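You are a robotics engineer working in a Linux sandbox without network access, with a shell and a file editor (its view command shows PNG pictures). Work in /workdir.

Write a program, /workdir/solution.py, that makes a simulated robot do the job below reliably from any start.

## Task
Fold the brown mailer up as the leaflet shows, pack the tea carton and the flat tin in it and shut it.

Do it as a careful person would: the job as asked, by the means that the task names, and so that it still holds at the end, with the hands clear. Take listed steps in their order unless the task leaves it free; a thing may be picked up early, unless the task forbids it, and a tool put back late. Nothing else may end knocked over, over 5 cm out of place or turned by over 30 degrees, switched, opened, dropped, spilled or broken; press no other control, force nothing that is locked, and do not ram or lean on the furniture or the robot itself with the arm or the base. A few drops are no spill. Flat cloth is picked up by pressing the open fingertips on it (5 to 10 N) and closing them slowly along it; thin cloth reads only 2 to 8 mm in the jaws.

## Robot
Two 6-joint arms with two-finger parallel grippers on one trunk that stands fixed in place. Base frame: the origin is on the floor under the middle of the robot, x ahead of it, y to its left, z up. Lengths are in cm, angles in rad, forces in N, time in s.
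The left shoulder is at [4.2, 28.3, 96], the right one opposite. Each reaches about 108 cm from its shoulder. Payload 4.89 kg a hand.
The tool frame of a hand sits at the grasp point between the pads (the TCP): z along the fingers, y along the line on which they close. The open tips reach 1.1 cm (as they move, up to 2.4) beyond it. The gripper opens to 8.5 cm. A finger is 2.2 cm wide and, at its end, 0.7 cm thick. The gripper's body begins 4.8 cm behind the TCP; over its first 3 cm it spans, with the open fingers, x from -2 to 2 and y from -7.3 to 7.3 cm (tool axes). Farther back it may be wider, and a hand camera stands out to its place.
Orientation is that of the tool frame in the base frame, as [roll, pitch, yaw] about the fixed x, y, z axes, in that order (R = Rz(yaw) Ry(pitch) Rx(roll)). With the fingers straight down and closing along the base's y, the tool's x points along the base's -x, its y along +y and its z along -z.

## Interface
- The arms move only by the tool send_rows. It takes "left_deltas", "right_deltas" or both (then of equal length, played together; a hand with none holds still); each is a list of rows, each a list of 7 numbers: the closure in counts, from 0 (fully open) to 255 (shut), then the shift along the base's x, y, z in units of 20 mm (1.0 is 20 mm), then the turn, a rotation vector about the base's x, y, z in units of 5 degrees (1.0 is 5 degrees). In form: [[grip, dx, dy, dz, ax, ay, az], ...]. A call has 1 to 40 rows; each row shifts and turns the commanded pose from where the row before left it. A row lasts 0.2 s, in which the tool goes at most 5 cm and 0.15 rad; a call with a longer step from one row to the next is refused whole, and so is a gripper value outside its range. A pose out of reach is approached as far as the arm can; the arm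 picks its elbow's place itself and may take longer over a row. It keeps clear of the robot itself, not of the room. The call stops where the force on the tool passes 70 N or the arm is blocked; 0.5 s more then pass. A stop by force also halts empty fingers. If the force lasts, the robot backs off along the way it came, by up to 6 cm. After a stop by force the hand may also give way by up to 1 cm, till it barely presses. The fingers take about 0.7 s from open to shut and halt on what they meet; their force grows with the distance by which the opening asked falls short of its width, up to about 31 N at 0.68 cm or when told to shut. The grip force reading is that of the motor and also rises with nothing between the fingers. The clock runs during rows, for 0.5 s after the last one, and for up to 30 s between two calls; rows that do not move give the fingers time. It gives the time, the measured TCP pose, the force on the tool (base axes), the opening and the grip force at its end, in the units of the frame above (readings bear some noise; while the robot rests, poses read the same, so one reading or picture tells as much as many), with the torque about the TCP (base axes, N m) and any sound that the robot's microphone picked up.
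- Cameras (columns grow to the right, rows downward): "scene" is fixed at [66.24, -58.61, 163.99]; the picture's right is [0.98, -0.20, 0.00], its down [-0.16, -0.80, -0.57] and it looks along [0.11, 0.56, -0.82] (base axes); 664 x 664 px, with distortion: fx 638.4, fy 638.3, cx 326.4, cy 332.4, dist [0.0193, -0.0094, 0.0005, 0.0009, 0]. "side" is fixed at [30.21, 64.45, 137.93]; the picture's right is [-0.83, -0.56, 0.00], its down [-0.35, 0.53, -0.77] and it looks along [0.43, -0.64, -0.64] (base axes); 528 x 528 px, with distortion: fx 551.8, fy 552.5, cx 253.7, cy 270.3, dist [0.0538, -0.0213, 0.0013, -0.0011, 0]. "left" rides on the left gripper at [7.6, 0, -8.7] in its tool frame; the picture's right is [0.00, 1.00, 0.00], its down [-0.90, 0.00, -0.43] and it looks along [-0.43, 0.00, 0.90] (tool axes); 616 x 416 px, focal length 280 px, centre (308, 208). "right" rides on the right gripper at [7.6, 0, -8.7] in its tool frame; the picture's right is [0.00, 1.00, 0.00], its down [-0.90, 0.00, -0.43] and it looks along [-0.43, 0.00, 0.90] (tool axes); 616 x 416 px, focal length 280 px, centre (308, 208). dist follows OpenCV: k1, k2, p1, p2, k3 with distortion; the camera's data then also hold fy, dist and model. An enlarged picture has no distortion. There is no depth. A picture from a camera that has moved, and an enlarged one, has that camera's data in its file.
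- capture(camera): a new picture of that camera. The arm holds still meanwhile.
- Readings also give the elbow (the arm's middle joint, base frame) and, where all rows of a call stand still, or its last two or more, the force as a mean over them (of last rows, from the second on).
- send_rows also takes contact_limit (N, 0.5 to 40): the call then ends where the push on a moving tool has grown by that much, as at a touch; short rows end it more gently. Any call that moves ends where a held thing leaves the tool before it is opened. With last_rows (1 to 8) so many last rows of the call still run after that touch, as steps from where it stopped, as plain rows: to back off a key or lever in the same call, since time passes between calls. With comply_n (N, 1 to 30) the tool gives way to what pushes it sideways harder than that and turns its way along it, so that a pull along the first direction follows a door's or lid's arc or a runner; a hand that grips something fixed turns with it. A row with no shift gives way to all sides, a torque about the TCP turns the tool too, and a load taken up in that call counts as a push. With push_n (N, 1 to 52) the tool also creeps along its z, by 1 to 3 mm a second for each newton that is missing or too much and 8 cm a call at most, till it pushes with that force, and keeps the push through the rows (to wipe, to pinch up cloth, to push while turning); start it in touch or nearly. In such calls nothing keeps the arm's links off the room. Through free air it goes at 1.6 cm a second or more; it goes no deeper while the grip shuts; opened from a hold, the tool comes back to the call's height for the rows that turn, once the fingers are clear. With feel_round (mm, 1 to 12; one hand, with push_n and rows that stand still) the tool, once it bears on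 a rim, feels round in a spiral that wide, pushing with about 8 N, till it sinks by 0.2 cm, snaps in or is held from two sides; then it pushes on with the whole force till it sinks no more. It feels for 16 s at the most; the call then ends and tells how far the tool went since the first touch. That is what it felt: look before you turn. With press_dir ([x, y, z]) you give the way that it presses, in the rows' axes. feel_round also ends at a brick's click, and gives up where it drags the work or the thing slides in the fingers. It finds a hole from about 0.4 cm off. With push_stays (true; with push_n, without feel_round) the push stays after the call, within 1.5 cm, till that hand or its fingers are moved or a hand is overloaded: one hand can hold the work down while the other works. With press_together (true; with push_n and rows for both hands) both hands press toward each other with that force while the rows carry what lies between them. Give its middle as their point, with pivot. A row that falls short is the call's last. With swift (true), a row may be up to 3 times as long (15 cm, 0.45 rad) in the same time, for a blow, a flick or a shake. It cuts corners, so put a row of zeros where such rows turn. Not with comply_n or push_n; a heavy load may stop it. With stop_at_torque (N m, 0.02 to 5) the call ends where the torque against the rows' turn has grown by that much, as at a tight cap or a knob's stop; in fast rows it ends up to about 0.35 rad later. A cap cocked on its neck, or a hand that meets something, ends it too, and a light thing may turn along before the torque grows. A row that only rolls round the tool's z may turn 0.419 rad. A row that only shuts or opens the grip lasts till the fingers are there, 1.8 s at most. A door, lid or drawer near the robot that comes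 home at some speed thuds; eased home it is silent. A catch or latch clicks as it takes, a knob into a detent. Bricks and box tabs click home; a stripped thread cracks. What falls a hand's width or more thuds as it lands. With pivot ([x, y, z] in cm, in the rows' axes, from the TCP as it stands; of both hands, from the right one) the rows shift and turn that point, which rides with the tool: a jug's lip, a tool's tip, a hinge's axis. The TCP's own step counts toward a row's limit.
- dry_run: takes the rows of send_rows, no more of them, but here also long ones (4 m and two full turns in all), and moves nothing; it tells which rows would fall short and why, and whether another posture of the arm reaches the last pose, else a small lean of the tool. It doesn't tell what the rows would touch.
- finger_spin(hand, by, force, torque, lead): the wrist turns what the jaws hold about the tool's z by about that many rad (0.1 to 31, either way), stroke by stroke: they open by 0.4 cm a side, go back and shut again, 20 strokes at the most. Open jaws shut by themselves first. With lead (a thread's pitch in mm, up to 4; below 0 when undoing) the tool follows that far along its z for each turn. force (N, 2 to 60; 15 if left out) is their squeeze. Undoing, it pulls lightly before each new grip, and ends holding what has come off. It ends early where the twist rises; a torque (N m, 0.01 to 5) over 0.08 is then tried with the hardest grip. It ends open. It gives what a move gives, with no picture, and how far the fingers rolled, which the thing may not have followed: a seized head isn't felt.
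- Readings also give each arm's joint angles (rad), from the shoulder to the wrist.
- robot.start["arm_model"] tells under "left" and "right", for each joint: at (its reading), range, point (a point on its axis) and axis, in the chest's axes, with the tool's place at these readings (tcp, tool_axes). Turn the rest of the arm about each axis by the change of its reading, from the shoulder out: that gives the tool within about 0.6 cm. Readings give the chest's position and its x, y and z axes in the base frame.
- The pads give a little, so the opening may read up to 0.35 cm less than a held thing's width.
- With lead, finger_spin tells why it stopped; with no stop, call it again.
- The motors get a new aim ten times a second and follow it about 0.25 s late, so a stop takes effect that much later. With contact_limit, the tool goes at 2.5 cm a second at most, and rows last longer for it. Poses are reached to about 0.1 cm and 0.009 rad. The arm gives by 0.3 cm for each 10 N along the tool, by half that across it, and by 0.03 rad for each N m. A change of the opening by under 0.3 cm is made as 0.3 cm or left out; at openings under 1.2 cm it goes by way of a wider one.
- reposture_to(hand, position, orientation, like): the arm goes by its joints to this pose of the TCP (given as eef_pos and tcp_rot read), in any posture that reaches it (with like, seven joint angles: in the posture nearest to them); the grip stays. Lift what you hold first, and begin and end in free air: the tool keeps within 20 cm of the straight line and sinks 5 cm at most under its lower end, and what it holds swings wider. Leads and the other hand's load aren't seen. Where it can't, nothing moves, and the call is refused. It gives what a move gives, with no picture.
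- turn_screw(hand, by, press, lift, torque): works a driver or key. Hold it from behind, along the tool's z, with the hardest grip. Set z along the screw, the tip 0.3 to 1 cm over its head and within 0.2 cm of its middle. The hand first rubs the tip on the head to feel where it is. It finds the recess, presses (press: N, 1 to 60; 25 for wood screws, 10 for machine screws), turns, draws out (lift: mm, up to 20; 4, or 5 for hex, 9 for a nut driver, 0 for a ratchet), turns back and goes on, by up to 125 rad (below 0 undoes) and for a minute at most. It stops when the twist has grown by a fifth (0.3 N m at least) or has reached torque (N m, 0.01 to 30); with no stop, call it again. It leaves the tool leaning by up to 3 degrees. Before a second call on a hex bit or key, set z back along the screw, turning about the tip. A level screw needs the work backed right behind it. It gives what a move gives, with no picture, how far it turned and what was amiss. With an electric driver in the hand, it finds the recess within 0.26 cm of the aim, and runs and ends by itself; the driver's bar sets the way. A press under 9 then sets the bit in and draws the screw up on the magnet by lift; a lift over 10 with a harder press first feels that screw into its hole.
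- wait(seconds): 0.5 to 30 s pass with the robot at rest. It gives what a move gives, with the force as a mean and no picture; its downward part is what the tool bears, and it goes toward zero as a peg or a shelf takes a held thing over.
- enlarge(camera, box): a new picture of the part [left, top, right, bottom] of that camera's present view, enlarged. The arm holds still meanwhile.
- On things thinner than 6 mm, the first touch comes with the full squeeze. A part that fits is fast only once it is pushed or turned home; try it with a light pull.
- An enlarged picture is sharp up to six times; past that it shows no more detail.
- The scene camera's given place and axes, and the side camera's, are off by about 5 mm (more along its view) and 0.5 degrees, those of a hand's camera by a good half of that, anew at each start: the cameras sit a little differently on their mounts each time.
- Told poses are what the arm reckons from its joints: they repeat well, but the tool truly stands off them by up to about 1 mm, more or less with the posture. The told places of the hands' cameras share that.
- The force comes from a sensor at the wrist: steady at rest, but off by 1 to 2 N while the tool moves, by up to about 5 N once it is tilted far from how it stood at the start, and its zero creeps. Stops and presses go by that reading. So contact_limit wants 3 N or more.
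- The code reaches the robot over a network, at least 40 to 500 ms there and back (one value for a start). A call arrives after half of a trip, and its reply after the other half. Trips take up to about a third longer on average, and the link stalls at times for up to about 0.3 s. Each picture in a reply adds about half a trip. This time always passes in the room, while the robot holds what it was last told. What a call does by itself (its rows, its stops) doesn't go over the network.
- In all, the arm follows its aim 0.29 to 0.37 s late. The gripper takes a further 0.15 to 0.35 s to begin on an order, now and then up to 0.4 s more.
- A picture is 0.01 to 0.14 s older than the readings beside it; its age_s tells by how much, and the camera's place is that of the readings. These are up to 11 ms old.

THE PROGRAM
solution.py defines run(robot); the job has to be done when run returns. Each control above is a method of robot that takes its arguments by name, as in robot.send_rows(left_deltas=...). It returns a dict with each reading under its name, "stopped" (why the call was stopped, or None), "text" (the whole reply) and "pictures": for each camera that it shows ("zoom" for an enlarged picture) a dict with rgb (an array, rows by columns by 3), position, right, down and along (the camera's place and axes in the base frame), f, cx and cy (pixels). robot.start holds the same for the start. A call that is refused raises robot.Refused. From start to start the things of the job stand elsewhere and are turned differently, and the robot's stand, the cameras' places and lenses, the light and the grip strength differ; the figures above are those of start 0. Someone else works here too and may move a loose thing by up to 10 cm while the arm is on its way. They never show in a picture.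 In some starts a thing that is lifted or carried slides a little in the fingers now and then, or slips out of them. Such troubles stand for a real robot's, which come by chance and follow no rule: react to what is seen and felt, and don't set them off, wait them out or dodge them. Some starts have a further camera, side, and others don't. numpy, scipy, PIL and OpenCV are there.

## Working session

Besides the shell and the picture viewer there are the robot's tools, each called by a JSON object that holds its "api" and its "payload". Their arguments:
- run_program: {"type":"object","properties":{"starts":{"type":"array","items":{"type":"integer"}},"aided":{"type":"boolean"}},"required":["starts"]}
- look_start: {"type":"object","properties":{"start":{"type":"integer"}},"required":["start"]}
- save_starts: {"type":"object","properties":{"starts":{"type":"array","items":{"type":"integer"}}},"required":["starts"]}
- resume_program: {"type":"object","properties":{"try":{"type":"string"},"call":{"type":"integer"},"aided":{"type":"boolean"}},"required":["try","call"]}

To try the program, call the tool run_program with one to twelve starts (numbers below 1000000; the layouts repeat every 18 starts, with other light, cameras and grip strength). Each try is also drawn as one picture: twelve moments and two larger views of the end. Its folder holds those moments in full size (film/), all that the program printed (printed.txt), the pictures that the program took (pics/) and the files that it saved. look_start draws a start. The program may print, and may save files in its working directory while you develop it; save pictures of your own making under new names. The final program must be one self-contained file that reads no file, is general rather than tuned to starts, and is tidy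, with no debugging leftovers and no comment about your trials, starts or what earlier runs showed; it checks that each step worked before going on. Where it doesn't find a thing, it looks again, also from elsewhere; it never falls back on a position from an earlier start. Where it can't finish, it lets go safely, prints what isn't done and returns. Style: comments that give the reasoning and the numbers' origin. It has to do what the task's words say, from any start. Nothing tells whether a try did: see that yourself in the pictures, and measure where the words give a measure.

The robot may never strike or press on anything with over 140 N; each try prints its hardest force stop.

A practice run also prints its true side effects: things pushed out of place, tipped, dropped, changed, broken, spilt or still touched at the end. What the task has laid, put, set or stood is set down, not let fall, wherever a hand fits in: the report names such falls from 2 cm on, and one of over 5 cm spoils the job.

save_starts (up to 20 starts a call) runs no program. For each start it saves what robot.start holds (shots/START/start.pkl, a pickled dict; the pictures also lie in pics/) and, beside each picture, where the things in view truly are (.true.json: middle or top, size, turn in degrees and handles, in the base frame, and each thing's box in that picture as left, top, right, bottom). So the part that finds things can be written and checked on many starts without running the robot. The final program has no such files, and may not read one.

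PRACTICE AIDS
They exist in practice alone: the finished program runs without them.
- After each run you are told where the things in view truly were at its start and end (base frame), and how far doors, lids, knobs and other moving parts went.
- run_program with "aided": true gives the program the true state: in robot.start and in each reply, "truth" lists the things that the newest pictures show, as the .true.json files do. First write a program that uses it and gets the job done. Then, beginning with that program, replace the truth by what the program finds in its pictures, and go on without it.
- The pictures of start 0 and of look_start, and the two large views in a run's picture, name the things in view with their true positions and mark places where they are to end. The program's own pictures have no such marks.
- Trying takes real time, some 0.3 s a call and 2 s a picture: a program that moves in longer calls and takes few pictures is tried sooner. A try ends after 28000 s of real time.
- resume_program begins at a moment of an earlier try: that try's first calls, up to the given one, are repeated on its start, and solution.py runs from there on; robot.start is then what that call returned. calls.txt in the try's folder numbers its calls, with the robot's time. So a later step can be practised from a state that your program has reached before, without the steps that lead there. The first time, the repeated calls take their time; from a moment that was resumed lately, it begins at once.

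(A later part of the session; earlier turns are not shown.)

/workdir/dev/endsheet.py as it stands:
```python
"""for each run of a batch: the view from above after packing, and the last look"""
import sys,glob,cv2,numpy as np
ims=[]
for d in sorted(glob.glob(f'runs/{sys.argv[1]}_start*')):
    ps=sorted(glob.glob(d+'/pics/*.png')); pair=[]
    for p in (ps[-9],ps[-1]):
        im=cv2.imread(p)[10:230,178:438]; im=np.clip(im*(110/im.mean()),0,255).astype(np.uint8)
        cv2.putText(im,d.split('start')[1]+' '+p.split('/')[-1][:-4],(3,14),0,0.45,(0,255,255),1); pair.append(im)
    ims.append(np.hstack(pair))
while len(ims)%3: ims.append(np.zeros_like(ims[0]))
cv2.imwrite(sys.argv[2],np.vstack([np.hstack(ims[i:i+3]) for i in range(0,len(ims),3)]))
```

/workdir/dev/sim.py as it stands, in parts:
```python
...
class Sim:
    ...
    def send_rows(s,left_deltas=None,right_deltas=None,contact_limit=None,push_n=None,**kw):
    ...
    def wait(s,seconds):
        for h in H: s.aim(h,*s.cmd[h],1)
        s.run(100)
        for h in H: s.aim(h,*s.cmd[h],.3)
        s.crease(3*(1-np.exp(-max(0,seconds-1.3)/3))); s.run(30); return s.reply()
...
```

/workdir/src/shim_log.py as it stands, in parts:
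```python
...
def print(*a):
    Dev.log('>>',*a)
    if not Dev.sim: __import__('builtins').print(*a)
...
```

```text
truly, at the start (base frame, cm): brown mailer middle [60.4, -0.7, 74.1], turned -125.0 degrees; tea carton middle [62.2, 36.9, 75.0], turned -163.0 degrees; brown mailer inside top [60.8, -1.0, 74.3], turned -125.0 degrees; flat tin middle [63.2, -33.3, 74.9], turned 107.0 degrees; brown mailer right lid wing middle [68.7, -19.1, 74.1], turned to 0.0 degrees (shut 90.0, open 0.0); brown mailer tuck flap middle [81.2, -15.3, 74.1], turned to -0.0 degrees (shut 90.0, open 0.0); brown mailer left front ear middle [59.9, 13.4, 74.1], turned to -0.0 degrees (shut 90.0, open 0.0); brown mailer right back ear middle [61.0, -14.8, 74.1], turned to 0.0 degrees (shut 90.0, open 0.0); brown mailer lid middle [74.5, -10.7, 74.1], turned to -0.0 degrees (shut 90.0, open 0.0); brown mailer front wall middle [53.3, 4.3, 74.1], turned to 0.0 degrees (shut 90.0, open 0.0); brown mailer left outer wall middle [67.5, 9.3, 74.1], turned to -0.0 degrees (shut 90.0, open 0.0); brown mailer left wall top middle [69.5, 12.1, 74.1], turned to 0.0 degrees (shut 90.0, open 0.0); brown mailer left inner wall middle [71.5, 14.9, 74.1], turned to 0.0 degrees (shut 90.0, open 0.0); brown mailer back wall middle [67.6, -5.7, 74.1], turned to -0.0 degrees (shut 90.0, open 0.0); brown mailer right inner wall middle [49.4, -16.4, 74.1], turned to 0.0 degrees (shut 90.0, open 0.0); brown mailer right wall top middle [51.4, -13.6, 74.1], turned to 0.0 degrees (shut 90.0, open 0.0)
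truly, at the end (base frame, cm): brown mailer middle [54.9, 0.1, 74.1], turned -90.0 degrees; tea carton middle [55.1, 0.9, 75.3], turned 92.0 degrees; brown mailer inside top [55.3, 0.1, 74.3], turned -90.0 degrees; flat tin middle [55.6, 0.3, 77.2], turned 0.0 degrees; brown mailer left wall top middle [55.0, 8.8, 80.5], turned to 89.5 degrees (shut 90.0, open 0.0); brown mailer right wall top middle [54.9, -8.7, 80.5], turned to 89.0 degrees (shut 90.0, open 0.0); brown mailer left outer wall middle [55.0, 9.2, 77.3], turned to 89.6 degrees (shut 90.0, open 0.0); brown mailer right outer wall middle [54.9, -9.0, 77.3], turned to 89.6 degrees (shut 90.0, open 0.0); brown mailer left back ear middle [58.0, 8.8, 77.1], turned to 89.5 degrees (shut 90.0, open 0.0); brown mailer right back ear middle [57.9, -8.7, 77.1], turned to 89.5 degrees (shut 90.0, open 0.0); brown mailer left lid wing middle [55.1, 8.0, 77.9], turned to 89.1 degrees (shut 90.0, open 0.0); brown mailer left inner wall middle [55.0, 8.4, 77.4], turned to 89.9 degrees (shut 90.0, open 0.0); brown mailer right inner wall middle [54.9, -8.3, 77.4], turned to 90.4 degrees (shut 90.0, open 0.0); brown mailer right lid wing middle [55.0, -7.8, 77.9], turned to 92.9 degrees (shut 90.0, open 0.0); brown mailer left front ear middle [51.9, 8.8, 77.2], turned to 89.5 degrees (shut 90.0, open 0.0); brown mailer right front ear middle [51.8, -8.7, 77.2], turned to 89.5 degrees (shut 90.0, open 0.0)
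truly, parts that move: brown mailer right lid wing turns from 90 (shut) to 0 (open) degrees: 0 at the start, 0 to 160.8 on the way, 92.9 at the end; brown mailer tuck flap turns from 90 (shut) to 0 (open) degrees: -0 at the start, -0 to 112 on the way, 88.2 at the end; brown mailer left front ear turns from 90 (shut) to 0 (open) degrees: -0 at the start, -30.4 to 146.7 on the way, 89.5 at the end; brown mailer right back ear turns from 90 (shut) to 0 (open) degrees: 0 at the start, -33.8 to 149.9 on the way, 89.5 at the end; brown mailer lid turns from 90 (shut) to 0 (open) degrees: -0 at the start, -4.4 to 91.4 on the way, 91.4 at the end; brown mailer front wall turns from 90 (shut) to 0 (open) degrees: 0 at the start, -2.7 to 149.1 on the way, 89.3 at the end; brown mailer left outer wall turns from 90 (shut) to 0 (open) degrees: -0 at the start, -0 to 90.3 on the way, 89.6 at the end; brown mailer left wall top turns from 90 (shut) to 0 (open) degrees: 0 at the start, -0.5 to 99.1 on the way, 89.5 at the end
lay_tea: the jaws are empty
The mailer is folded, packed and shut.

start 54339: the program ran to its end; ended at 778 s after 354 calls; force stops 0; side effects: none; picture: runs/049_start54339/film.png
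truly, at the start (base frame, cm): brown mailer middle [60.3, -3.0, 74.1], turned -99.0 degrees; tea carton middle [66.2, 34.7, 75.0], turned -158.0 degrees; brown mailer inside top [60.7, -3.1, 74.3], turned -99.0 degrees; flat tin middle [62.1, -36.2, 74.9], turned 176.0 degrees; brown mailer right inner wall middle [57.2, -21.9, 74.1], turned to 0.0 degrees (shut 90.0, open 0.0); brown mailer left front ear middle [53.6, 9.4, 74.1], turned to -0.0 degrees (shut 90.0, open 0.0); brown mailer left inner wall middle [63.3, 15.9, 74.1], turned to 0.0 degrees (shut 90.0, open 0.0); brown mailer right wall top middle [57.8, -18.6, 74.1], turned to 0.0 degrees (shut 90.0, open 0.0); brown mailer left wall top middle [62.8, 12.5, 74.1], turned to 0.0 degrees (shut 90.0, open 0.0); brown mailer left outer wall middle [62.2, 9.1, 74.1], turned to -0.0 degrees (shut 90.0, open 0.0); brown mailer right outer wall middle [58.3, -15.1, 74.1], turned to -0.0 degrees (shut 90.0, open 0.0); brown mailer right back ear middle [66.9, -15.4, 74.1], turned to 0.0 degrees (shut 90.0, open 0.0); brown mailer right lid wing middle [75.7, -15.9, 74.1], turned to 0.0 degrees (shut 90.0, open 0.0); brown mailer right front ear middle [50.0, -12.7, 74.1], turned to -0.0 degrees (shut 90.0, open 0.0); brown mailer front wall middle [51.7, -1.6, 74.1], turned to 0.0 degrees (shut 90.0, open 0.0); brown mailer left back ear middle [70.5, 6.7, 74.1], turned to 0.0 degrees (shut 90.0, open 0.0)
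truly, at the end (base frame, cm): brown mailer middle [60.9, 0.1, 74.1], turned -91.0 degrees; tea carton middle [61.1, 0.7, 75.3], turned 91.0 degrees; brown mailer inside top [61.3, 0.1, 74.3], turned -91.0 degrees; flat tin middle [61.2, 0.4, 77.2], turned 180.0 degrees; brown mailer left wall top middle [61.0, 8.9, 80.4], turned to 91.2 degrees (shut 90.0, open 0.0); brown mailer right wall top middle [60.8, -8.7, 80.5], turned to 87.2 degrees (shut 90.0, open 0.0); brown mailer left outer wall middle [61.0, 9.2, 77.3], turned to 89.6 degrees (shut 90.0, open 0.0); brown mailer right outer wall middle [60.8, -9.0, 77.3], turned to 89.6 degrees (shut 90.0, open 0.0); brown mailer left front ear middle [57.9, 8.9, 77.2], turned to 89.5 degrees (shut 90.0, open 0.0); brown mailer right front ear middle [57.7, -8.6, 77.2], turned to 89.5 degrees (shut 90.0, open 0.0); brown mailer left inner wall middle [61.0, 8.5, 77.3], turned to 88.1 degrees (shut 90.0, open 0.0); brown mailer left lid wing middle [61.1, 8.0, 77.9], turned to 90.9 degrees (shut 90.0, open 0.0); brown mailer right inner wall middle [60.8, -8.3, 77.4], turned to 92.1 degrees (shut 90.0, open 0.0); brown mailer right lid wing middle [60.9, -7.8, 77.9], turned to 92.1 degrees (shut 90.0, open 0.0); brown mailer left back ear middle [64.0, 8.8, 77.1], turned to 89.5 degrees (shut 90.0, open 0.0); brown mailer right back ear middle [63.9, -8.7, 77.1], turned to 89.5 degrees (shut 90.0, open 0.0)
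truly, parts that move: brown mailer right inner wall turns from 90 (shut) to 0 (open) degrees: 0 at the start, 0 to 109.1 on the way, 92.1 at the end; brown mailer left front ear turns from 90 (shut) to 0 (open) degrees: -0 at the start, -31.6 to 145.4 on the way, 89.5 at the end; brown mailer left inner wall turns from 90 (shut) to 0 (open) degrees: 0 at the start, 0 to 98.9 on the way, 88.1 at the end; brown mailer right wall top turns from 90 (shut) to 0 (open) degrees: 0 at the start, -0.5 to 99 on the way, 87.2 at the end; brown mailer left wall top turns from 90 (shut) to 0 (open) degrees: 0 at the start, -0.4 to 99 on the way, 91.2 at the end; brown mailer left outer wall turns from 90 (shut) to 0 (open) degrees: -0 at the start, -0 to 90.4 on the way, 89.6 at the end; brown mailer right outer wall turns from 90 (shut) to 0 (open) degrees: -0 at the start, -0 to 90.4 on the way, 89.6 at the end; brown mailer right back ear turns from 90 (shut) to 0 (open) degrees: 0 at the start, -43 to 149.1 on the way, 89.5 at the end
lay_tea: the jaws are empty
The mailer is folded, packed and shut.

start 54448: the program ran to its end; ended at 703 s after 316 calls; force stops 0; side effects: none; picture: runs/049_start54448/film.png
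truly, at the start (base frame, cm): brown mailer middle [35.0, -14.7, 74.1], turned -117.0 degrees; tea carton middle [36.0, 18.4, 75.0], turned -174.0 degrees; brown mailer inside top [35.4, -14.9, 74.3], turned -117.0 degrees; flat tin middle [36.7, -38.4, 74.9], turned -74.0 degrees; mailer leaflet middle [75.2, -10.9, 87.3], turned -91.0 degrees; brown mailer left back ear middle [47.7, -8.5, 74.1], turned to 0.0 degrees (shut 90.0, open 0.0); brown mailer left lid wing middle [55.1, -13.3, 74.1], turned to 0.0 degrees (shut 90.0, open 0.0); brown mailer left inner wall middle [43.6, 2.4, 74.1], turned to 0.0 degrees (shut 90.0, open 0.0); brown mailer left wall top middle [42.1, -0.6, 74.1], turned to 0.0 degrees (shut 90.0, open 0.0); brown mailer left outer wall middle [40.5, -3.8, 74.1], turned to -0.0 degrees (shut 90.0, open 0.0); brown mailer back wall middle [42.8, -18.6, 74.1], turned to -0.0 degrees (shut 90.0, open 0.0); brown mailer lid middle [50.4, -22.5, 74.1], turned to -0.0 degrees (shut 90.0, open 0.0); brown mailer left front ear middle [32.4, -0.8, 74.1], turned to -0.0 degrees (shut 90.0, open 0.0); brown mailer right lid wing middle [45.8, -31.6, 74.1], turned to 0.0 degrees (shut 90.0, open 0.0); brown mailer tuck flap middle [57.7, -26.1, 74.1], turned to -0.0 degrees (shut 90.0, open 0.0); brown mailer front wall middle [27.3, -10.8, 74.1], turned to 0.0 degrees (shut 90.0, open 0.0)
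truly, at the end (base frame, cm): brown mailer middle [44.5, -9.3, 74.1], turned -90.0 degrees; tea carton middle [44.7, -8.5, 75.3], turned 92.0 degrees; brown mailer inside top [44.9, -9.3, 74.3], turned -90.0 degrees; flat tin middle [45.0, -9.1, 77.2], turned -179.0 degrees; brown mailer right wall top middle [44.5, -18.0, 80.4], turned to 92.9 degrees (shut 90.0, open 0.0); brown mailer right outer wall middle [44.5, -18.4, 77.3], turned to 89.6 degrees (shut 90.0, open 0.0); brown mailer right back ear middle [47.6, -18.0, 77.1], turned to 89.5 degrees (shut 90.0, open 0.0); brown mailer right lid wing middle [44.7, -17.2, 77.9], turned to 91.0 degrees (shut 90.0, open 0.0); brown mailer right inner wall middle [44.5, -17.6, 77.3], turned to 86.5 degrees (shut 90.0, open 0.0); brown mailer right front ear middle [41.4, -18.0, 77.2], turned to 89.5 degrees (shut 90.0, open 0.0); green t-shirt middle [56.7, 45.3, 77.7], its own corners (two of the hem, then the upper outer ends) [[55.7, 36.9, 74.2], [53.9, 46.0, 74.2], [66.8, 46.9, 74.1], [49.2, 39.5, 74.1]], the middle of its top edge [63.6, 54.1, 74.7], 17% lying open; brown mailer lid middle [44.6, -9.3, 80.2], turned to 91.4 degrees (shut 90.0, open 0.0); brown mailer back wall middle [50.0, -9.3, 77.3], turned to 91.1 degrees (shut 90.0, open 0.0); brown mailer tuck flap middle [39.3, -9.3, 77.2], turned to 88.2 degrees (shut 90.0, open 0.0); brown mailer front wall middle [39.0, -9.3, 77.3], turned to 89.3 degrees (shut 90.0, open 0.0); brown mailer left wall top middle [44.5, -0.5, 80.5], turned to 88.8 degrees (shut 90.0, open 0.0)
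truly, parts that move: brown mailer left back ear turns from 90 (shut) to 0 (open) degrees: 0 at the start, -27.8 to 150.5 on the way, 89.5 at the end; brown mailer left lid wing turns from 90 (shut) to 0 (open) degrees: 0 at the start, 0 to 155.5 on the way, 89.2 at the end; brown mailer left inner wall turns from 90 (shut) to 0 (open) degrees: 0 at the start, 0 to 109.4 on the way, 90.6 at the end; brown mailer left wall top turns from 90 (shut) to 0 (open) degrees: 0 at the start, -0.5 to 99 on the way, 88.8 at the end; brown mailer left outer wall turns from 90 (shut) to 0 (open) degrees: -0 at the start, -0 to 90.3 on the way, 89.6 at the end; brown mailer back wall turns from 90 (shut) to 0 (open) degrees: -0 at the start, -0 to 148.1 on the way, 91.1 at the end; brown mailer lid turns from 90 (shut) to 0 (open) degrees: -0 at the start, -4.8 to 91.4 on the way, 91.4 at the end; brown mailer left front ear turns from 90 (shut) to 0 (open) degrees: -0 at the start, -37.4 to 145.5 on the way, 89.5 at the end
The mailer is folded, packed and shut.

start 54557: the program ran to its end; ended at 753 s after 311 calls; force stops 0; side effects: none; picture: runs/049_start54557/film.png
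truly, at the start (base frame, cm): brown mailer middle [39.4, -8.7, 74.1], turned -94.0 degrees; tea carton middle [40.4, 21.2, 75.0], turned -5.0 degrees; brown mailer inside top [39.8, -8.7, 74.3], turned -94.0 degrees; flat tin middle [42.9, -38.5, 74.9], turned -167.0 degrees; brown mailer right lid wing middle [56.0, -20.0, 74.1], turned to 0.0 degrees (shut 90.0, open 0.0); brown mailer left lid wing middle [57.3, 0.5, 74.1], turned to 0.0 degrees (shut 90.0, open 0.0); brown mailer left back ear middle [48.7, 1.9, 74.1], turned to 0.0 degrees (shut 90.0, open 0.0); brown mailer right back ear middle [47.3, -20.4, 74.1], turned to 0.0 degrees (shut 90.0, open 0.0); brown mailer left wall top middle [40.4, 7.0, 74.1], turned to 0.0 degrees (shut 90.0, open 0.0); brown mailer left inner wall middle [40.7, 10.4, 74.1], turned to 0.0 degrees (shut 90.0, open 0.0); brown mailer left outer wall middle [40.2, 3.5, 74.1], turned to -0.0 degrees (shut 90.0, open 0.0); brown mailer lid middle [56.7, -9.8, 74.1], turned to -0.0 degrees (shut 90.0, open 0.0); mailer leaflet middle [80.5, -4.4, 87.3], turned -82.0 degrees; brown mailer back wall middle [48.1, -9.3, 74.1], turned to -0.0 degrees (shut 90.0, open 0.0); brown mailer right inner wall middle [38.2, -27.8, 74.1], turned to 0.0 degrees (shut 90.0, open 0.0); brown mailer tuck flap middle [64.8, -10.3, 74.1], turned to -0.0 degrees (shut 90.0, open 0.0)
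truly, at the end (base frame, cm): brown mailer middle [49.0, -8.4, 74.1], turned -89.0 degrees; tea carton middle [49.2, -7.3, 75.3], turned -87.0 degrees; brown mailer inside top [49.4, -8.4, 74.3], turned -89.0 degrees; flat tin middle [49.3, -8.1, 77.2], turned -178.0 degrees; brown mailer right wall top middle [49.2, -17.2, 80.4], turned to 93.8 degrees (shut 90.0, open 0.0); brown mailer right outer wall middle [49.2, -17.5, 77.3], turned to 89.6 degrees (shut 90.0, open 0.0); brown mailer right back ear middle [52.3, -17.1, 77.1], turned to 89.5 degrees (shut 90.0, open 0.0); brown mailer right lid wing middle [49.3, -16.3, 77.9], turned to 92.6 degrees (shut 90.0, open 0.0); brown mailer right inner wall middle [49.2, -16.8, 77.3], turned to 85.5 degrees (shut 90.0, open 0.0); brown mailer right front ear middle [46.1, -17.2, 77.2], turned to 89.5 degrees (shut 90.0, open 0.0); brown mailer lid middle [49.1, -8.4, 80.2], turned to 91.5 degrees (shut 90.0, open 0.0); green t-shirt middle [61.7, 50.2, 77.7], its own corners (two of the hem, then the upper outer ends) [[60.7, 41.9, 74.2], [58.9, 50.9, 74.2], [71.8, 51.9, 74.1], [54.2, 44.5, 74.1]], the middle of its top edge [68.6, 59.0, 74.7], 17% lying open; brown mailer back wall middle [54.5, -8.3, 77.3], turned to 91.0 degrees (shut 90.0, open 0.0); brown mailer tuck flap middle [43.8, -8.5, 77.2], turned to 88.1 degrees (shut 90.0, open 0.0); brown mailer front wall middle [43.5, -8.5, 77.3], turned to 89.3 degrees (shut 90.0, open 0.0); brown mailer left wall top middle [48.8, 0.4, 80.5], turned to 87.7 degrees (shut 90.0, open 0.0)
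truly, parts that move: brown mailer right lid wing turns from 90 (shut) to 0 (open) degrees: 0 at the start, 0 to 159.8 on the way, 92.6 at the end; brown mailer left lid wing turns from 90 (shut) to 0 (open) degrees: 0 at the start, 0 to 155.2 on the way, 89.7 at the end; brown mailer left back ear turns from 90 (shut) to 0 (open) degrees: 0 at the start, -41.3 to 150.8 on the way, 89.5 at the end; brown mailer right back ear turns from 90 (shut) to 0 (open) degrees: 0 at the start, -41.3 to 148.8 on the way, 89.5 at the end; brown mailer left wall top turns from 90 (shut) to 0 (open) degrees: 0 at the start, -0.5 to 99.3 on the way, 87.7 at the end; brown mailer left inner wall turns from 90 (shut) to 0 (open) degrees: 0 at the start, 0 to 109.7 on the way, 91.7 at the end; brown mailer left outer wall turns from 90 (shut) to 0 (open) degrees: -0 at the start, -0 to 90.4 on the way, 89.6 at the end; brown mailer lid turns from 90 (shut) to 0 (open) degrees: -0 at the start, -5 to 91.5 on the way, 91.5 at the end
The mailer is folded, packed and shut.
```

```bash
cd /workdir; cmp solution.py dev/out/final_v4.py && echo same; python dev/endsheet.py 049 dev/out/end049.png; python - <<'EOF'
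def load(r):
    L=[l.split() for l in open(f'runs/{r}/calls.txt') if l[0].isdigit()]
    t=[0]+[float(l[1]) for l in L]
    return [f"{l[0]}{l[3][0]}{t[i+1]-t[i]:.1f}" for i,l in enumerate(L)]
for r in ('049_start36012','049_start54012'):
    print(r,' '.join(load(r)[17:62]))
EOF
grep -c . runs/049_start36012/calls.txt; grep -v -E "send_rows$|capture$|wait$|dry_run$" runs/049_start36012/calls.txt | head
```

```text
same
049_start36012 18s4.5 19s1.9 20s2.7 21c0.3 22s1.8 23c0.3 24s3.1 25s2.2 26s1.7 27s1.5 28s2.5 29s3.3 30w2.8 31s2.4 32s1.9 33s4.6 34s1.0 35s1.5 36s1.7 37s1.5 38w4.8 39s2.9 40s1.7 41s2.1 42s2.9 43s4.2 44s2.1 45s2.3 46s2.9 47s1.9 48s2.8 49s1.9 50s2.2 51s1.9 52c0.3 53s1.8 54c0.3 55s4.9 56s3.3 57s2.9 58s1.3 59w8.8 60s4.3 61s2.7 62c0.3
049_start54012 18s4.3 19s1.8 20s1.9 21c0.0 22s1.6 23c0.1 24s2.9 25s1.9 26s1.5 27s1.3 28s2.3 29s3.1 30w2.6 31s2.3 32s1.7 33s4.3 34s0.9 35s1.9 36s1.3 37w4.6 38s2.7 39s1.5 40s1.9 41s2.7 42s3.1 43s2.0 44s2.1 45s2.7 46s1.7 47s2.7 48s1.7 49s1.1 50s2.6 51c0.1 52s1.5 53c0.2 54s4.5 55s3.1 56s2.7 57s1.2 58w8.5 59s4.1 60s2.6 61c0.0 62s1.6
311
```

View /workdir/dev/out/end049.png

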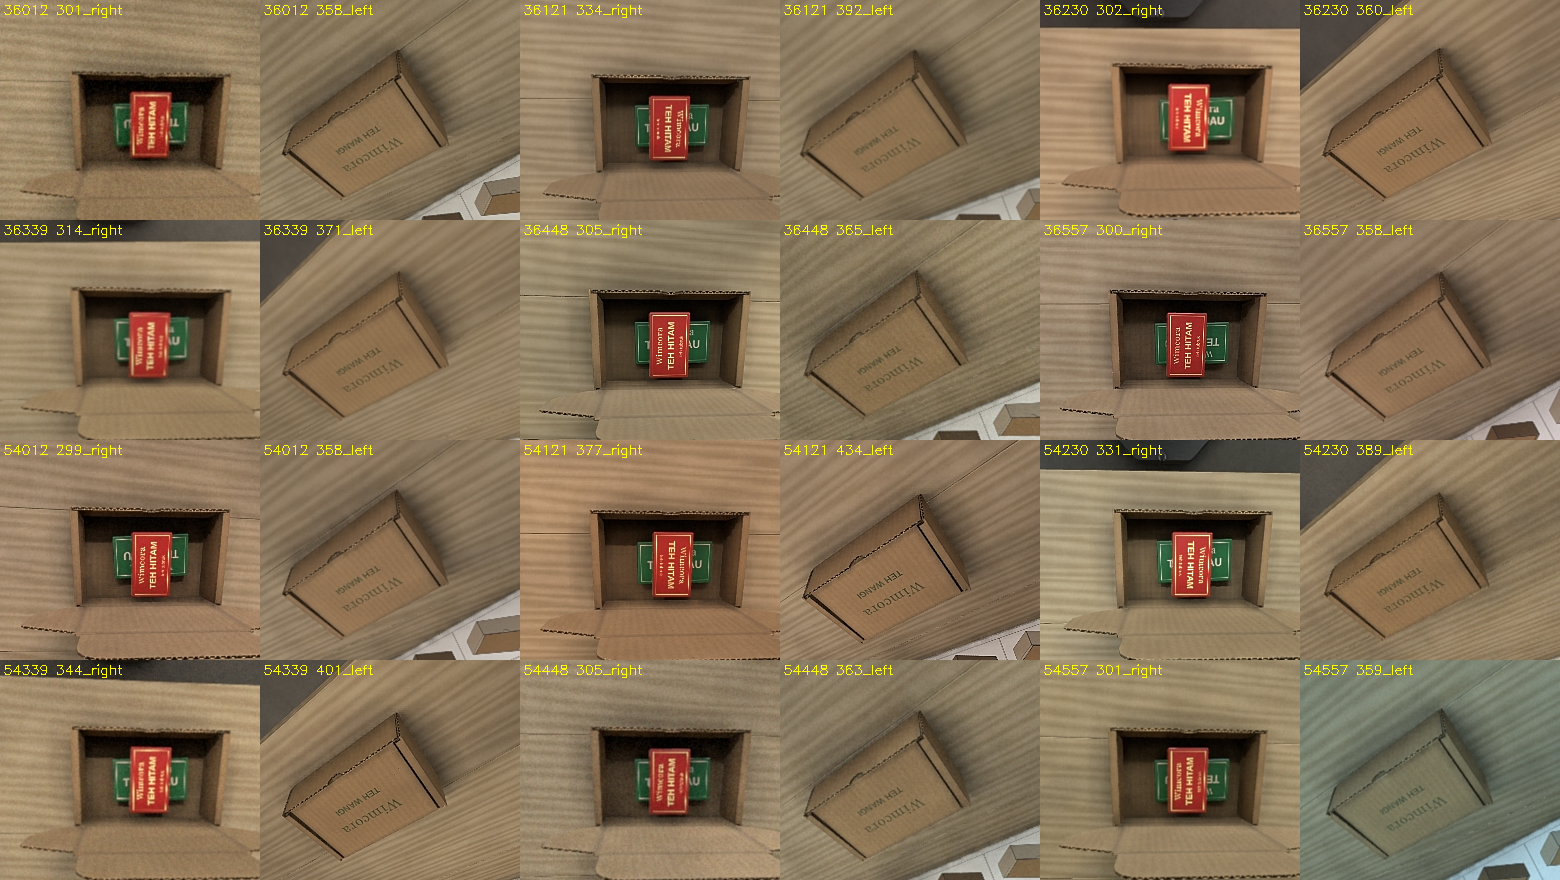

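```bash
cd /workdir; cat > solution.py <<'EOF'
def run(robot):
    print(robot.start['text'][:1400])
    for c in ('scene','right','left'):
        r=robot.capture(camera=c)
EOF
```

```text
(no output)
```

{"api": "resume_program", "payload": {"try": "049_start36012", "call": 35}}

```text
start 36012: the program ran to its end; ended at 79 s after 3 calls; force stops 1, the hardest at 70 N; side effects: mailer front is still touched; mailer back is still touched; picture: runs/050_start36012/film.png
truly, at the start (base frame, cm): brown mailer middle [34.8, 2.5, 74.1], turned -75.0 degrees; tea carton middle [39.2, 34.6, 75.0], turned -67.0 degrees; brown mailer inside top [35.2, 2.6, 74.3], turned -75.0 degrees; flat tin middle [36.4, -29.6, 74.9], turned -66.0 degrees; brown mailer right inner wall middle [39.7, -16.1, 74.1], turned to 0.0 degrees (shut 90.0, open 0.0); brown mailer left lid wing middle [48.9, 16.8, 74.1], turned to 0.0 degrees (shut 90.0, open 0.0); brown mailer right back ear middle [45.9, -6.2, 74.1], turned to 0.0 degrees (shut 90.0, open 0.0); brown mailer right wall top middle [38.8, -12.7, 74.1], turned to 0.0 degrees (shut 90.0, open 0.0); brown mailer right lid wing middle [54.1, -3.1, 74.1], turned to 0.0 degrees (shut 90.0, open 0.0); brown mailer right outer wall middle [37.9, -9.4, 74.1], turned to -0.0 degrees (shut 90.0, open 0.0); brown mailer left back ear middle [40.2, 15.5, 74.1], turned to 0.0 degrees (shut 90.0, open 0.0); green t-shirt middle [56.7, 60.2, 77.7], its own corners (two of the hem, then the upper outer ends) [[55.7, 51.9, 74.2], [53.9, 60.9, 74.2], [66.8, 61.9, 74.1], [49.2, 54.5, 74.1]], the middle of its top edge [63.6, 69.0, 74.7], 17% lying open; mailer leaflet middle [75.4, 1.7, 87.3], turned -81.0 degrees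; brown mailer tuck flap middle [59.4, 9.0, 74.1], turned to -0.0 degrees (shut 90.0, open 0.0); brown mailer left inner wall middle [29.9, 21.0, 74.1], turned to 0.0 degrees (shut 90.0, open 0.0); brown mailer lid middle [51.5, 6.9, 74.1], turned to -0.0 degrees (shut 90.0, open 0.0)
truly, at the end (base frame, cm): brown mailer middle [40.2, 3.7, 79.8], turned -75.0 degrees; tea carton middle [39.2, 34.6, 75.0], turned -67.0 degrees; brown mailer inside top [40.4, 3.8, 79.4], turned -75.0 degrees; flat tin middle [36.4, -29.6, 74.9], turned -66.0 degrees; brown mailer back wall middle [43.5, 4.6, 74.2], turned to 86.5 degrees (shut 90.0, open 0.0); brown mailer front wall middle [39.9, 3.7, 88.4], turned to 2.8 degrees (shut 90.0, open 0.0); brown mailer lid middle [51.7, 6.9, 74.2], turned to 0.8 degrees (shut 90.0, open 0.0); brown mailer right front ear middle [42.9, -7.2, 88.3], turned to -0.0 degrees (shut 90.0, open 0.0); brown mailer right back ear middle [46.3, -6.2, 74.2], turned to 0.8 degrees (shut 90.0, open 0.0); brown mailer left back ear middle [40.4, 15.4, 74.2], turned to 0.6 degrees (shut 90.0, open 0.0); brown mailer right lid wing middle [54.5, -3.0, 74.2], turned to 0.8 degrees (shut 90.0, open 0.0); brown mailer right outer wall middle [43.5, -8.1, 79.8], turned to 1.4 degrees (shut 90.0, open 0.0); brown mailer left lid wing middle [49.1, 16.8, 74.2], turned to 0.1 degrees (shut 90.0, open 0.0); brown mailer left outer wall middle [37.0, 15.6, 79.8], turned to 0.9 degrees (shut 90.0, open 0.0); brown mailer left front ear middle [37.0, 14.5, 88.3], turned to -0.0 degrees (shut 90.0, open 0.0); brown mailer tuck flap middle [59.6, 9.0, 74.2], turned to -0.0 degrees (shut 90.0, open 0.0)
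truly, parts that move: brown mailer right inner wall turns from 90 (shut) to 0 (open) degrees: 0 at the start, 0 to 0 on the way, -0 at the end; brown mailer left lid wing turns from 90 (shut) to 0 (open) degrees: 0 at the start, 0 to 0.1 on the way, 0.1 at the end; brown mailer right back ear turns from 90 (shut) to 0 (open) degrees: 0 at the start, 0 to 0.8 on the way, 0.8 at the end; brown mailer right wall top turns from 90 (shut) to 0 (open) degrees: 0 at the start, 0 to 0 on the way, -0 at the end; brown mailer right lid wing turns from 90 (shut) to 0 (open) degrees: 0 at the start, 0 to 0.8 on the way, 0.8 at the end; brown mailer right outer wall turns from 90 (shut) to 0 (open) degrees: -0 at the start, -0 to 2.9 on the way, 1.4 at the end; brown mailer left back ear turns from 90 (shut) to 0 (open) degrees: 0 at the start, -3.7 to 0.6 on the way, 0.6 at the end; brown mailer tuck flap turns from 90 (shut) to 0 (open) degrees: -0 at the start, -0 to -0 on the way, -0 at the end
clock: 78.0
left_eef_pos: [44.87, 4.64, 76.81]
left_tcp_rot: [-2.605, 0.51, 2.108]
left_force: [2.1, -0.7, 3.1]
left_mean force: [-1.14, 0.57, 34.91]
left_ft_torque: [0.08, 0.21, -0.15]
left_width: 0.0
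left_finger_force: 21.6
left_joint angles: [0.192, 0.55, 0.0, 2.182, 2.597, 0.859, -1.033]
left_elbow: [27.59, 37.09, 132.2]
right_eef_pos: [40.74, 0.94, 91.49]
right_tcp_rot: [-3.14, -0.005, -1.309]
right_force: [-1.9, 1.1, 0.8]
right_mean force: [-1.78, -0.19, -0.47]
right_ft_torque: [-0.07, -0.12, 0.06]
right_width: 0.27
right_finger_force: 22.1
right_joint angles: [0.648, 0.257, 0.0, 1.892, 2.149, 1.576, -1.185]
right_elbow: [14.2, -34.9, 137.1]
right joints allow a turn about the tool's z of: [4.189, -1.745]
chest position: [0.01, -0.0, 96.01]
chest axes: [[1.0, 0.0, 0.0001], [0.0, 1.0, 0.0], [-0.0001, 0.0, 1.0]]
stops so far: 1, the hardest at 70 N
stopped in row 1 (left hand): the force on the tool passed its limit at 70 N (the readings are from after the stop); the commanded pose is now the measured one
```

```bash
cd /workdir; cp dev/out/final_v4.py solution.py; ls runs/050*/pics runs/050*/film
```

```text
runs/050_start36012/film:
00_0s.png
01_11s.png
02_17s.png
03_31s.png
04_38s.png
05_44s.png
06_50s.png
07_55s.png
08_60s.png
09_75s.png
10_78s.png
11_79s.png

runs/050_start36012/pics:
048_scene.json
048_scene.png
049_right.json
049_right.png
050_left.json
050_left.png
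```

```bash
cd /workdir; cat > solution.py <<'EOF'
def run(robot):
    def show(tag,r): print(tag,r['clock'],'L',r['left_eef_pos'],r['left_force'],r['left_ft_torque'],r['left_finger_force'],r['left_joint angles'],'R',r['right_force'],r['stopped'])
    show('start',robot.start)
    for i in range(5): show('wait',robot.wait(seconds=0.5))
    show('shut',robot.send_rows(right_deltas=[[255,0,0,0,0,0,0]]*4))
    for i in range(2): show('wait',robot.wait(seconds=0.5))
EOF
```

```text
(no output)
```

{"api": "resume_program", "payload": {"try": "049_start36012", "call": 34}}

```text
start 36012: the program ran to its end; ended at 88 s after 8 calls; force stops 0; side effects: mailer front is still touched; mailer back is still touched; picture: runs/051_start36012/film.png
truly, at the start (base frame, cm): brown mailer middle [34.8, 2.5, 74.1], turned -75.0 degrees; tea carton middle [39.2, 34.6, 75.0], turned -67.0 degrees; brown mailer inside top [35.2, 2.6, 74.3], turned -75.0 degrees; flat tin middle [36.4, -29.6, 74.9], turned -66.0 degrees; brown mailer right inner wall middle [39.7, -16.1, 74.1], turned to 0.0 degrees (shut 90.0, open 0.0); brown mailer left lid wing middle [48.9, 16.8, 74.1], turned to 0.0 degrees (shut 90.0, open 0.0); brown mailer right back ear middle [45.9, -6.2, 74.1], turned to 0.0 degrees (shut 90.0, open 0.0); brown mailer right wall top middle [38.8, -12.7, 74.1], turned to 0.0 degrees (shut 90.0, open 0.0); brown mailer right lid wing middle [54.1, -3.1, 74.1], turned to 0.0 degrees (shut 90.0, open 0.0); brown mailer right outer wall middle [37.9, -9.4, 74.1], turned to -0.0 degrees (shut 90.0, open 0.0); brown mailer left back ear middle [40.2, 15.5, 74.1], turned to 0.0 degrees (shut 90.0, open 0.0); green t-shirt middle [56.7,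 60.2, 77.7], its own corners (two of the hem, then the upper outer ends) [[55.7, 51.9, 74.2], [53.9, 60.9, 74.2], [66.8, 61.9, 74.1], [49.2, 54.5, 74.1]], the middle of its top edge [63.6, 69.0, 74.7], 17% lying open; mailer leaflet middle [75.4, 1.7, 87.3], turned -81.0 degrees; brown mailer tuck flap middle [59.4, 9.0, 74.1], turned to -0.0 degrees (shut 90.0, open 0.0); brown mailer left inner wall middle [29.9, 21.0, 74.1], turned to 0.0 degrees (shut 90.0, open 0.0); brown mailer lid middle [51.5, 6.9, 74.1], turned to -0.0 degrees (shut 90.0, open 0.0)
truly, at the end (base frame, cm): brown mailer middle [40.1, 3.9, 79.7], turned -75.0 degrees; tea carton middle [39.2, 34.6, 75.0], turned -67.0 degrees; brown mailer inside top [40.3, 3.9, 79.3], turned -75.0 degrees; flat tin middle [36.4, -29.6, 74.9], turned -66.0 degrees; brown mailer back wall middle [43.4, 4.7, 74.1], turned to 87.4 degrees (shut 90.0, open 0.0); brown mailer front wall middle [39.9, 3.8, 88.4], turned to 2.6 degrees (shut 90.0, open 0.0); brown mailer lid middle [51.7, 6.9, 74.2], turned to 0.7 degrees (shut 90.0, open 0.0); brown mailer right front ear middle [42.8, -7.0, 88.2], turned to -0.0 degrees (shut 90.0, open 0.0); brown mailer right back ear middle [46.2, -6.1, 74.2], turned to 0.8 degrees (shut 90.0, open 0.0); brown mailer left back ear middle [40.4, 15.5, 74.2], turned to 1.1 degrees (shut 90.0, open 0.0); brown mailer right lid wing middle [54.3, -3.0, 74.2], turned to 0.8 degrees (shut 90.0, open 0.0); brown mailer right outer wall middle [43.4, -8.0, 79.7], turned to 1.3 degrees (shut 90.0, open 0.0); brown mailer left lid wing middle [49.0, 16.9, 74.2], turned to 0.1 degrees (shut 90.0, open 0.0); brown mailer left outer wall middle [37.0, 15.7, 79.7], turned to 1.2 degrees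 (shut 90.0, open 0.0); brown mailer left front ear middle [37.0, 14.6, 88.2], turned to -0.0 degrees (shut 90.0, open 0.0); brown mailer tuck flap middle [59.6, 9.1, 74.3], turned to -0.0 degrees (shut 90.0, open 0.0)
truly, parts that move: brown mailer right inner wall turns from 90 (shut) to 0 (open) degrees: 0 at the start, 0 to 0 on the way, -0 at the end; brown mailer left lid wing turns from 90 (shut) to 0 (open) degrees: 0 at the start, 0 to 0.1 on the way, 0.1 at the end; brown mailer right back ear turns from 90 (shut) to 0 (open) degrees: 0 at the start, 0 to 0.8 on the way, 0.8 at the end; brown mailer right wall top turns from 90 (shut) to 0 (open) degrees: 0 at the start, 0 to 0 on the way, -0 at the end; brown mailer right lid wing turns from 90 (shut) to 0 (open) degrees: 0 at the start, 0 to 0.8 on the way, 0.8 at the end; brown mailer right outer wall turns from 90 (shut) to 0 (open) degrees: -0 at the start, -0 to 2.9 on the way, 1.3 at the end; brown mailer left back ear turns from 90 (shut) to 0 (open) degrees: 0 at the start, -3.7 to 1.1 on the way, 1.1 at the end; brown mailer tuck flap turns from 90 (shut) to 0 (open) degrees: -0 at the start, -0 to -0 on the way, -0 at the end
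start 76.5 L [44.78, 4.62, 76.75] [-1.3, 0.6, 34.8] [0.04, 0.39, -0.12] 20.8 [0.194, 0.552, 0.0, 2.183, 2.604, 0.86, -1.031] R [-1.8, -0.2, -0.6] None
wait 77.8 L [44.78, 4.62, 76.75] [-1.0, 0.1, 34.3] [0.01, 0.41, -0.15] 21.1 [0.194, 0.552, 0.0, 2.183, 2.604, 0.86, -1.031] R [-1.8, 0.1, -0.7] None
wait 79.1 L [44.78, 4.62, 76.75] [-1.3, 0.1, 34.1] [0.02, 0.4, -0.12] 20.8 [0.194, 0.552, 0.0, 2.183, 2.604, 0.86, -1.031] R [-1.7, 0.2, -0.9] None
wait 80.5 L [44.78, 4.62, 76.75] [-0.9, 0.2, 34.2] [0.0, 0.42, -0.14] 21.1 [0.194, 0.552, 0.0, 2.183, 2.604, 0.86, -1.031] R [-1.9, 0.7, -1.0] None
wait 81.7 L [44.78, 4.62, 76.75] [-1.0, 0.2, 34.2] [0.0, 0.41, -0.13] 20.3 [0.194, 0.552, 0.0, 2.183, 2.604, 0.86, -1.031] R [-1.8, 0.7, -1.0] None
wait 83.0 L [44.79, 4.62, 76.75] [-1.1, 0.1, 34.2] [0.01, 0.4, -0.14] 20.6 [0.194, 0.552, 0.0, 2.183, 2.604, 0.86, -1.031] R [-1.6, 0.6, -1.2] None
shut 85.3 L [44.81, 4.69, 76.62] [-0.2, 0.8, 30.7] [0.14, 0.38, -0.16] 20.8 [0.194, 0.552, 0.0, 2.183, 2.606, 0.864, -1.03] R [-1.3, -1.0, 0.7] None
wait 86.6 L [44.81, 4.69, 76.62] [-0.4, 1.0, 30.6] [0.11, 0.36, -0.14] 20.8 [0.194, 0.552, 0.0, 2.183, 2.606, 0.864, -1.03] R [-1.0, -1.1, 0.5] None
wait 87.8 L [44.81, 4.69, 76.62] [-0.5, 1.6, 31.3] [0.14, 0.39, -0.17] 20.0 [0.194, 0.552, 0.0, 2.183, 2.606, 0.864, -1.03] R [-0.7, -1.7, -0.2] None
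```

```bash
cd /workdir; cp dev/out/final_v4.py solution.py; cmp solution.py runs/049_start36012/solution.py && echo restored
```

```text
restored
```

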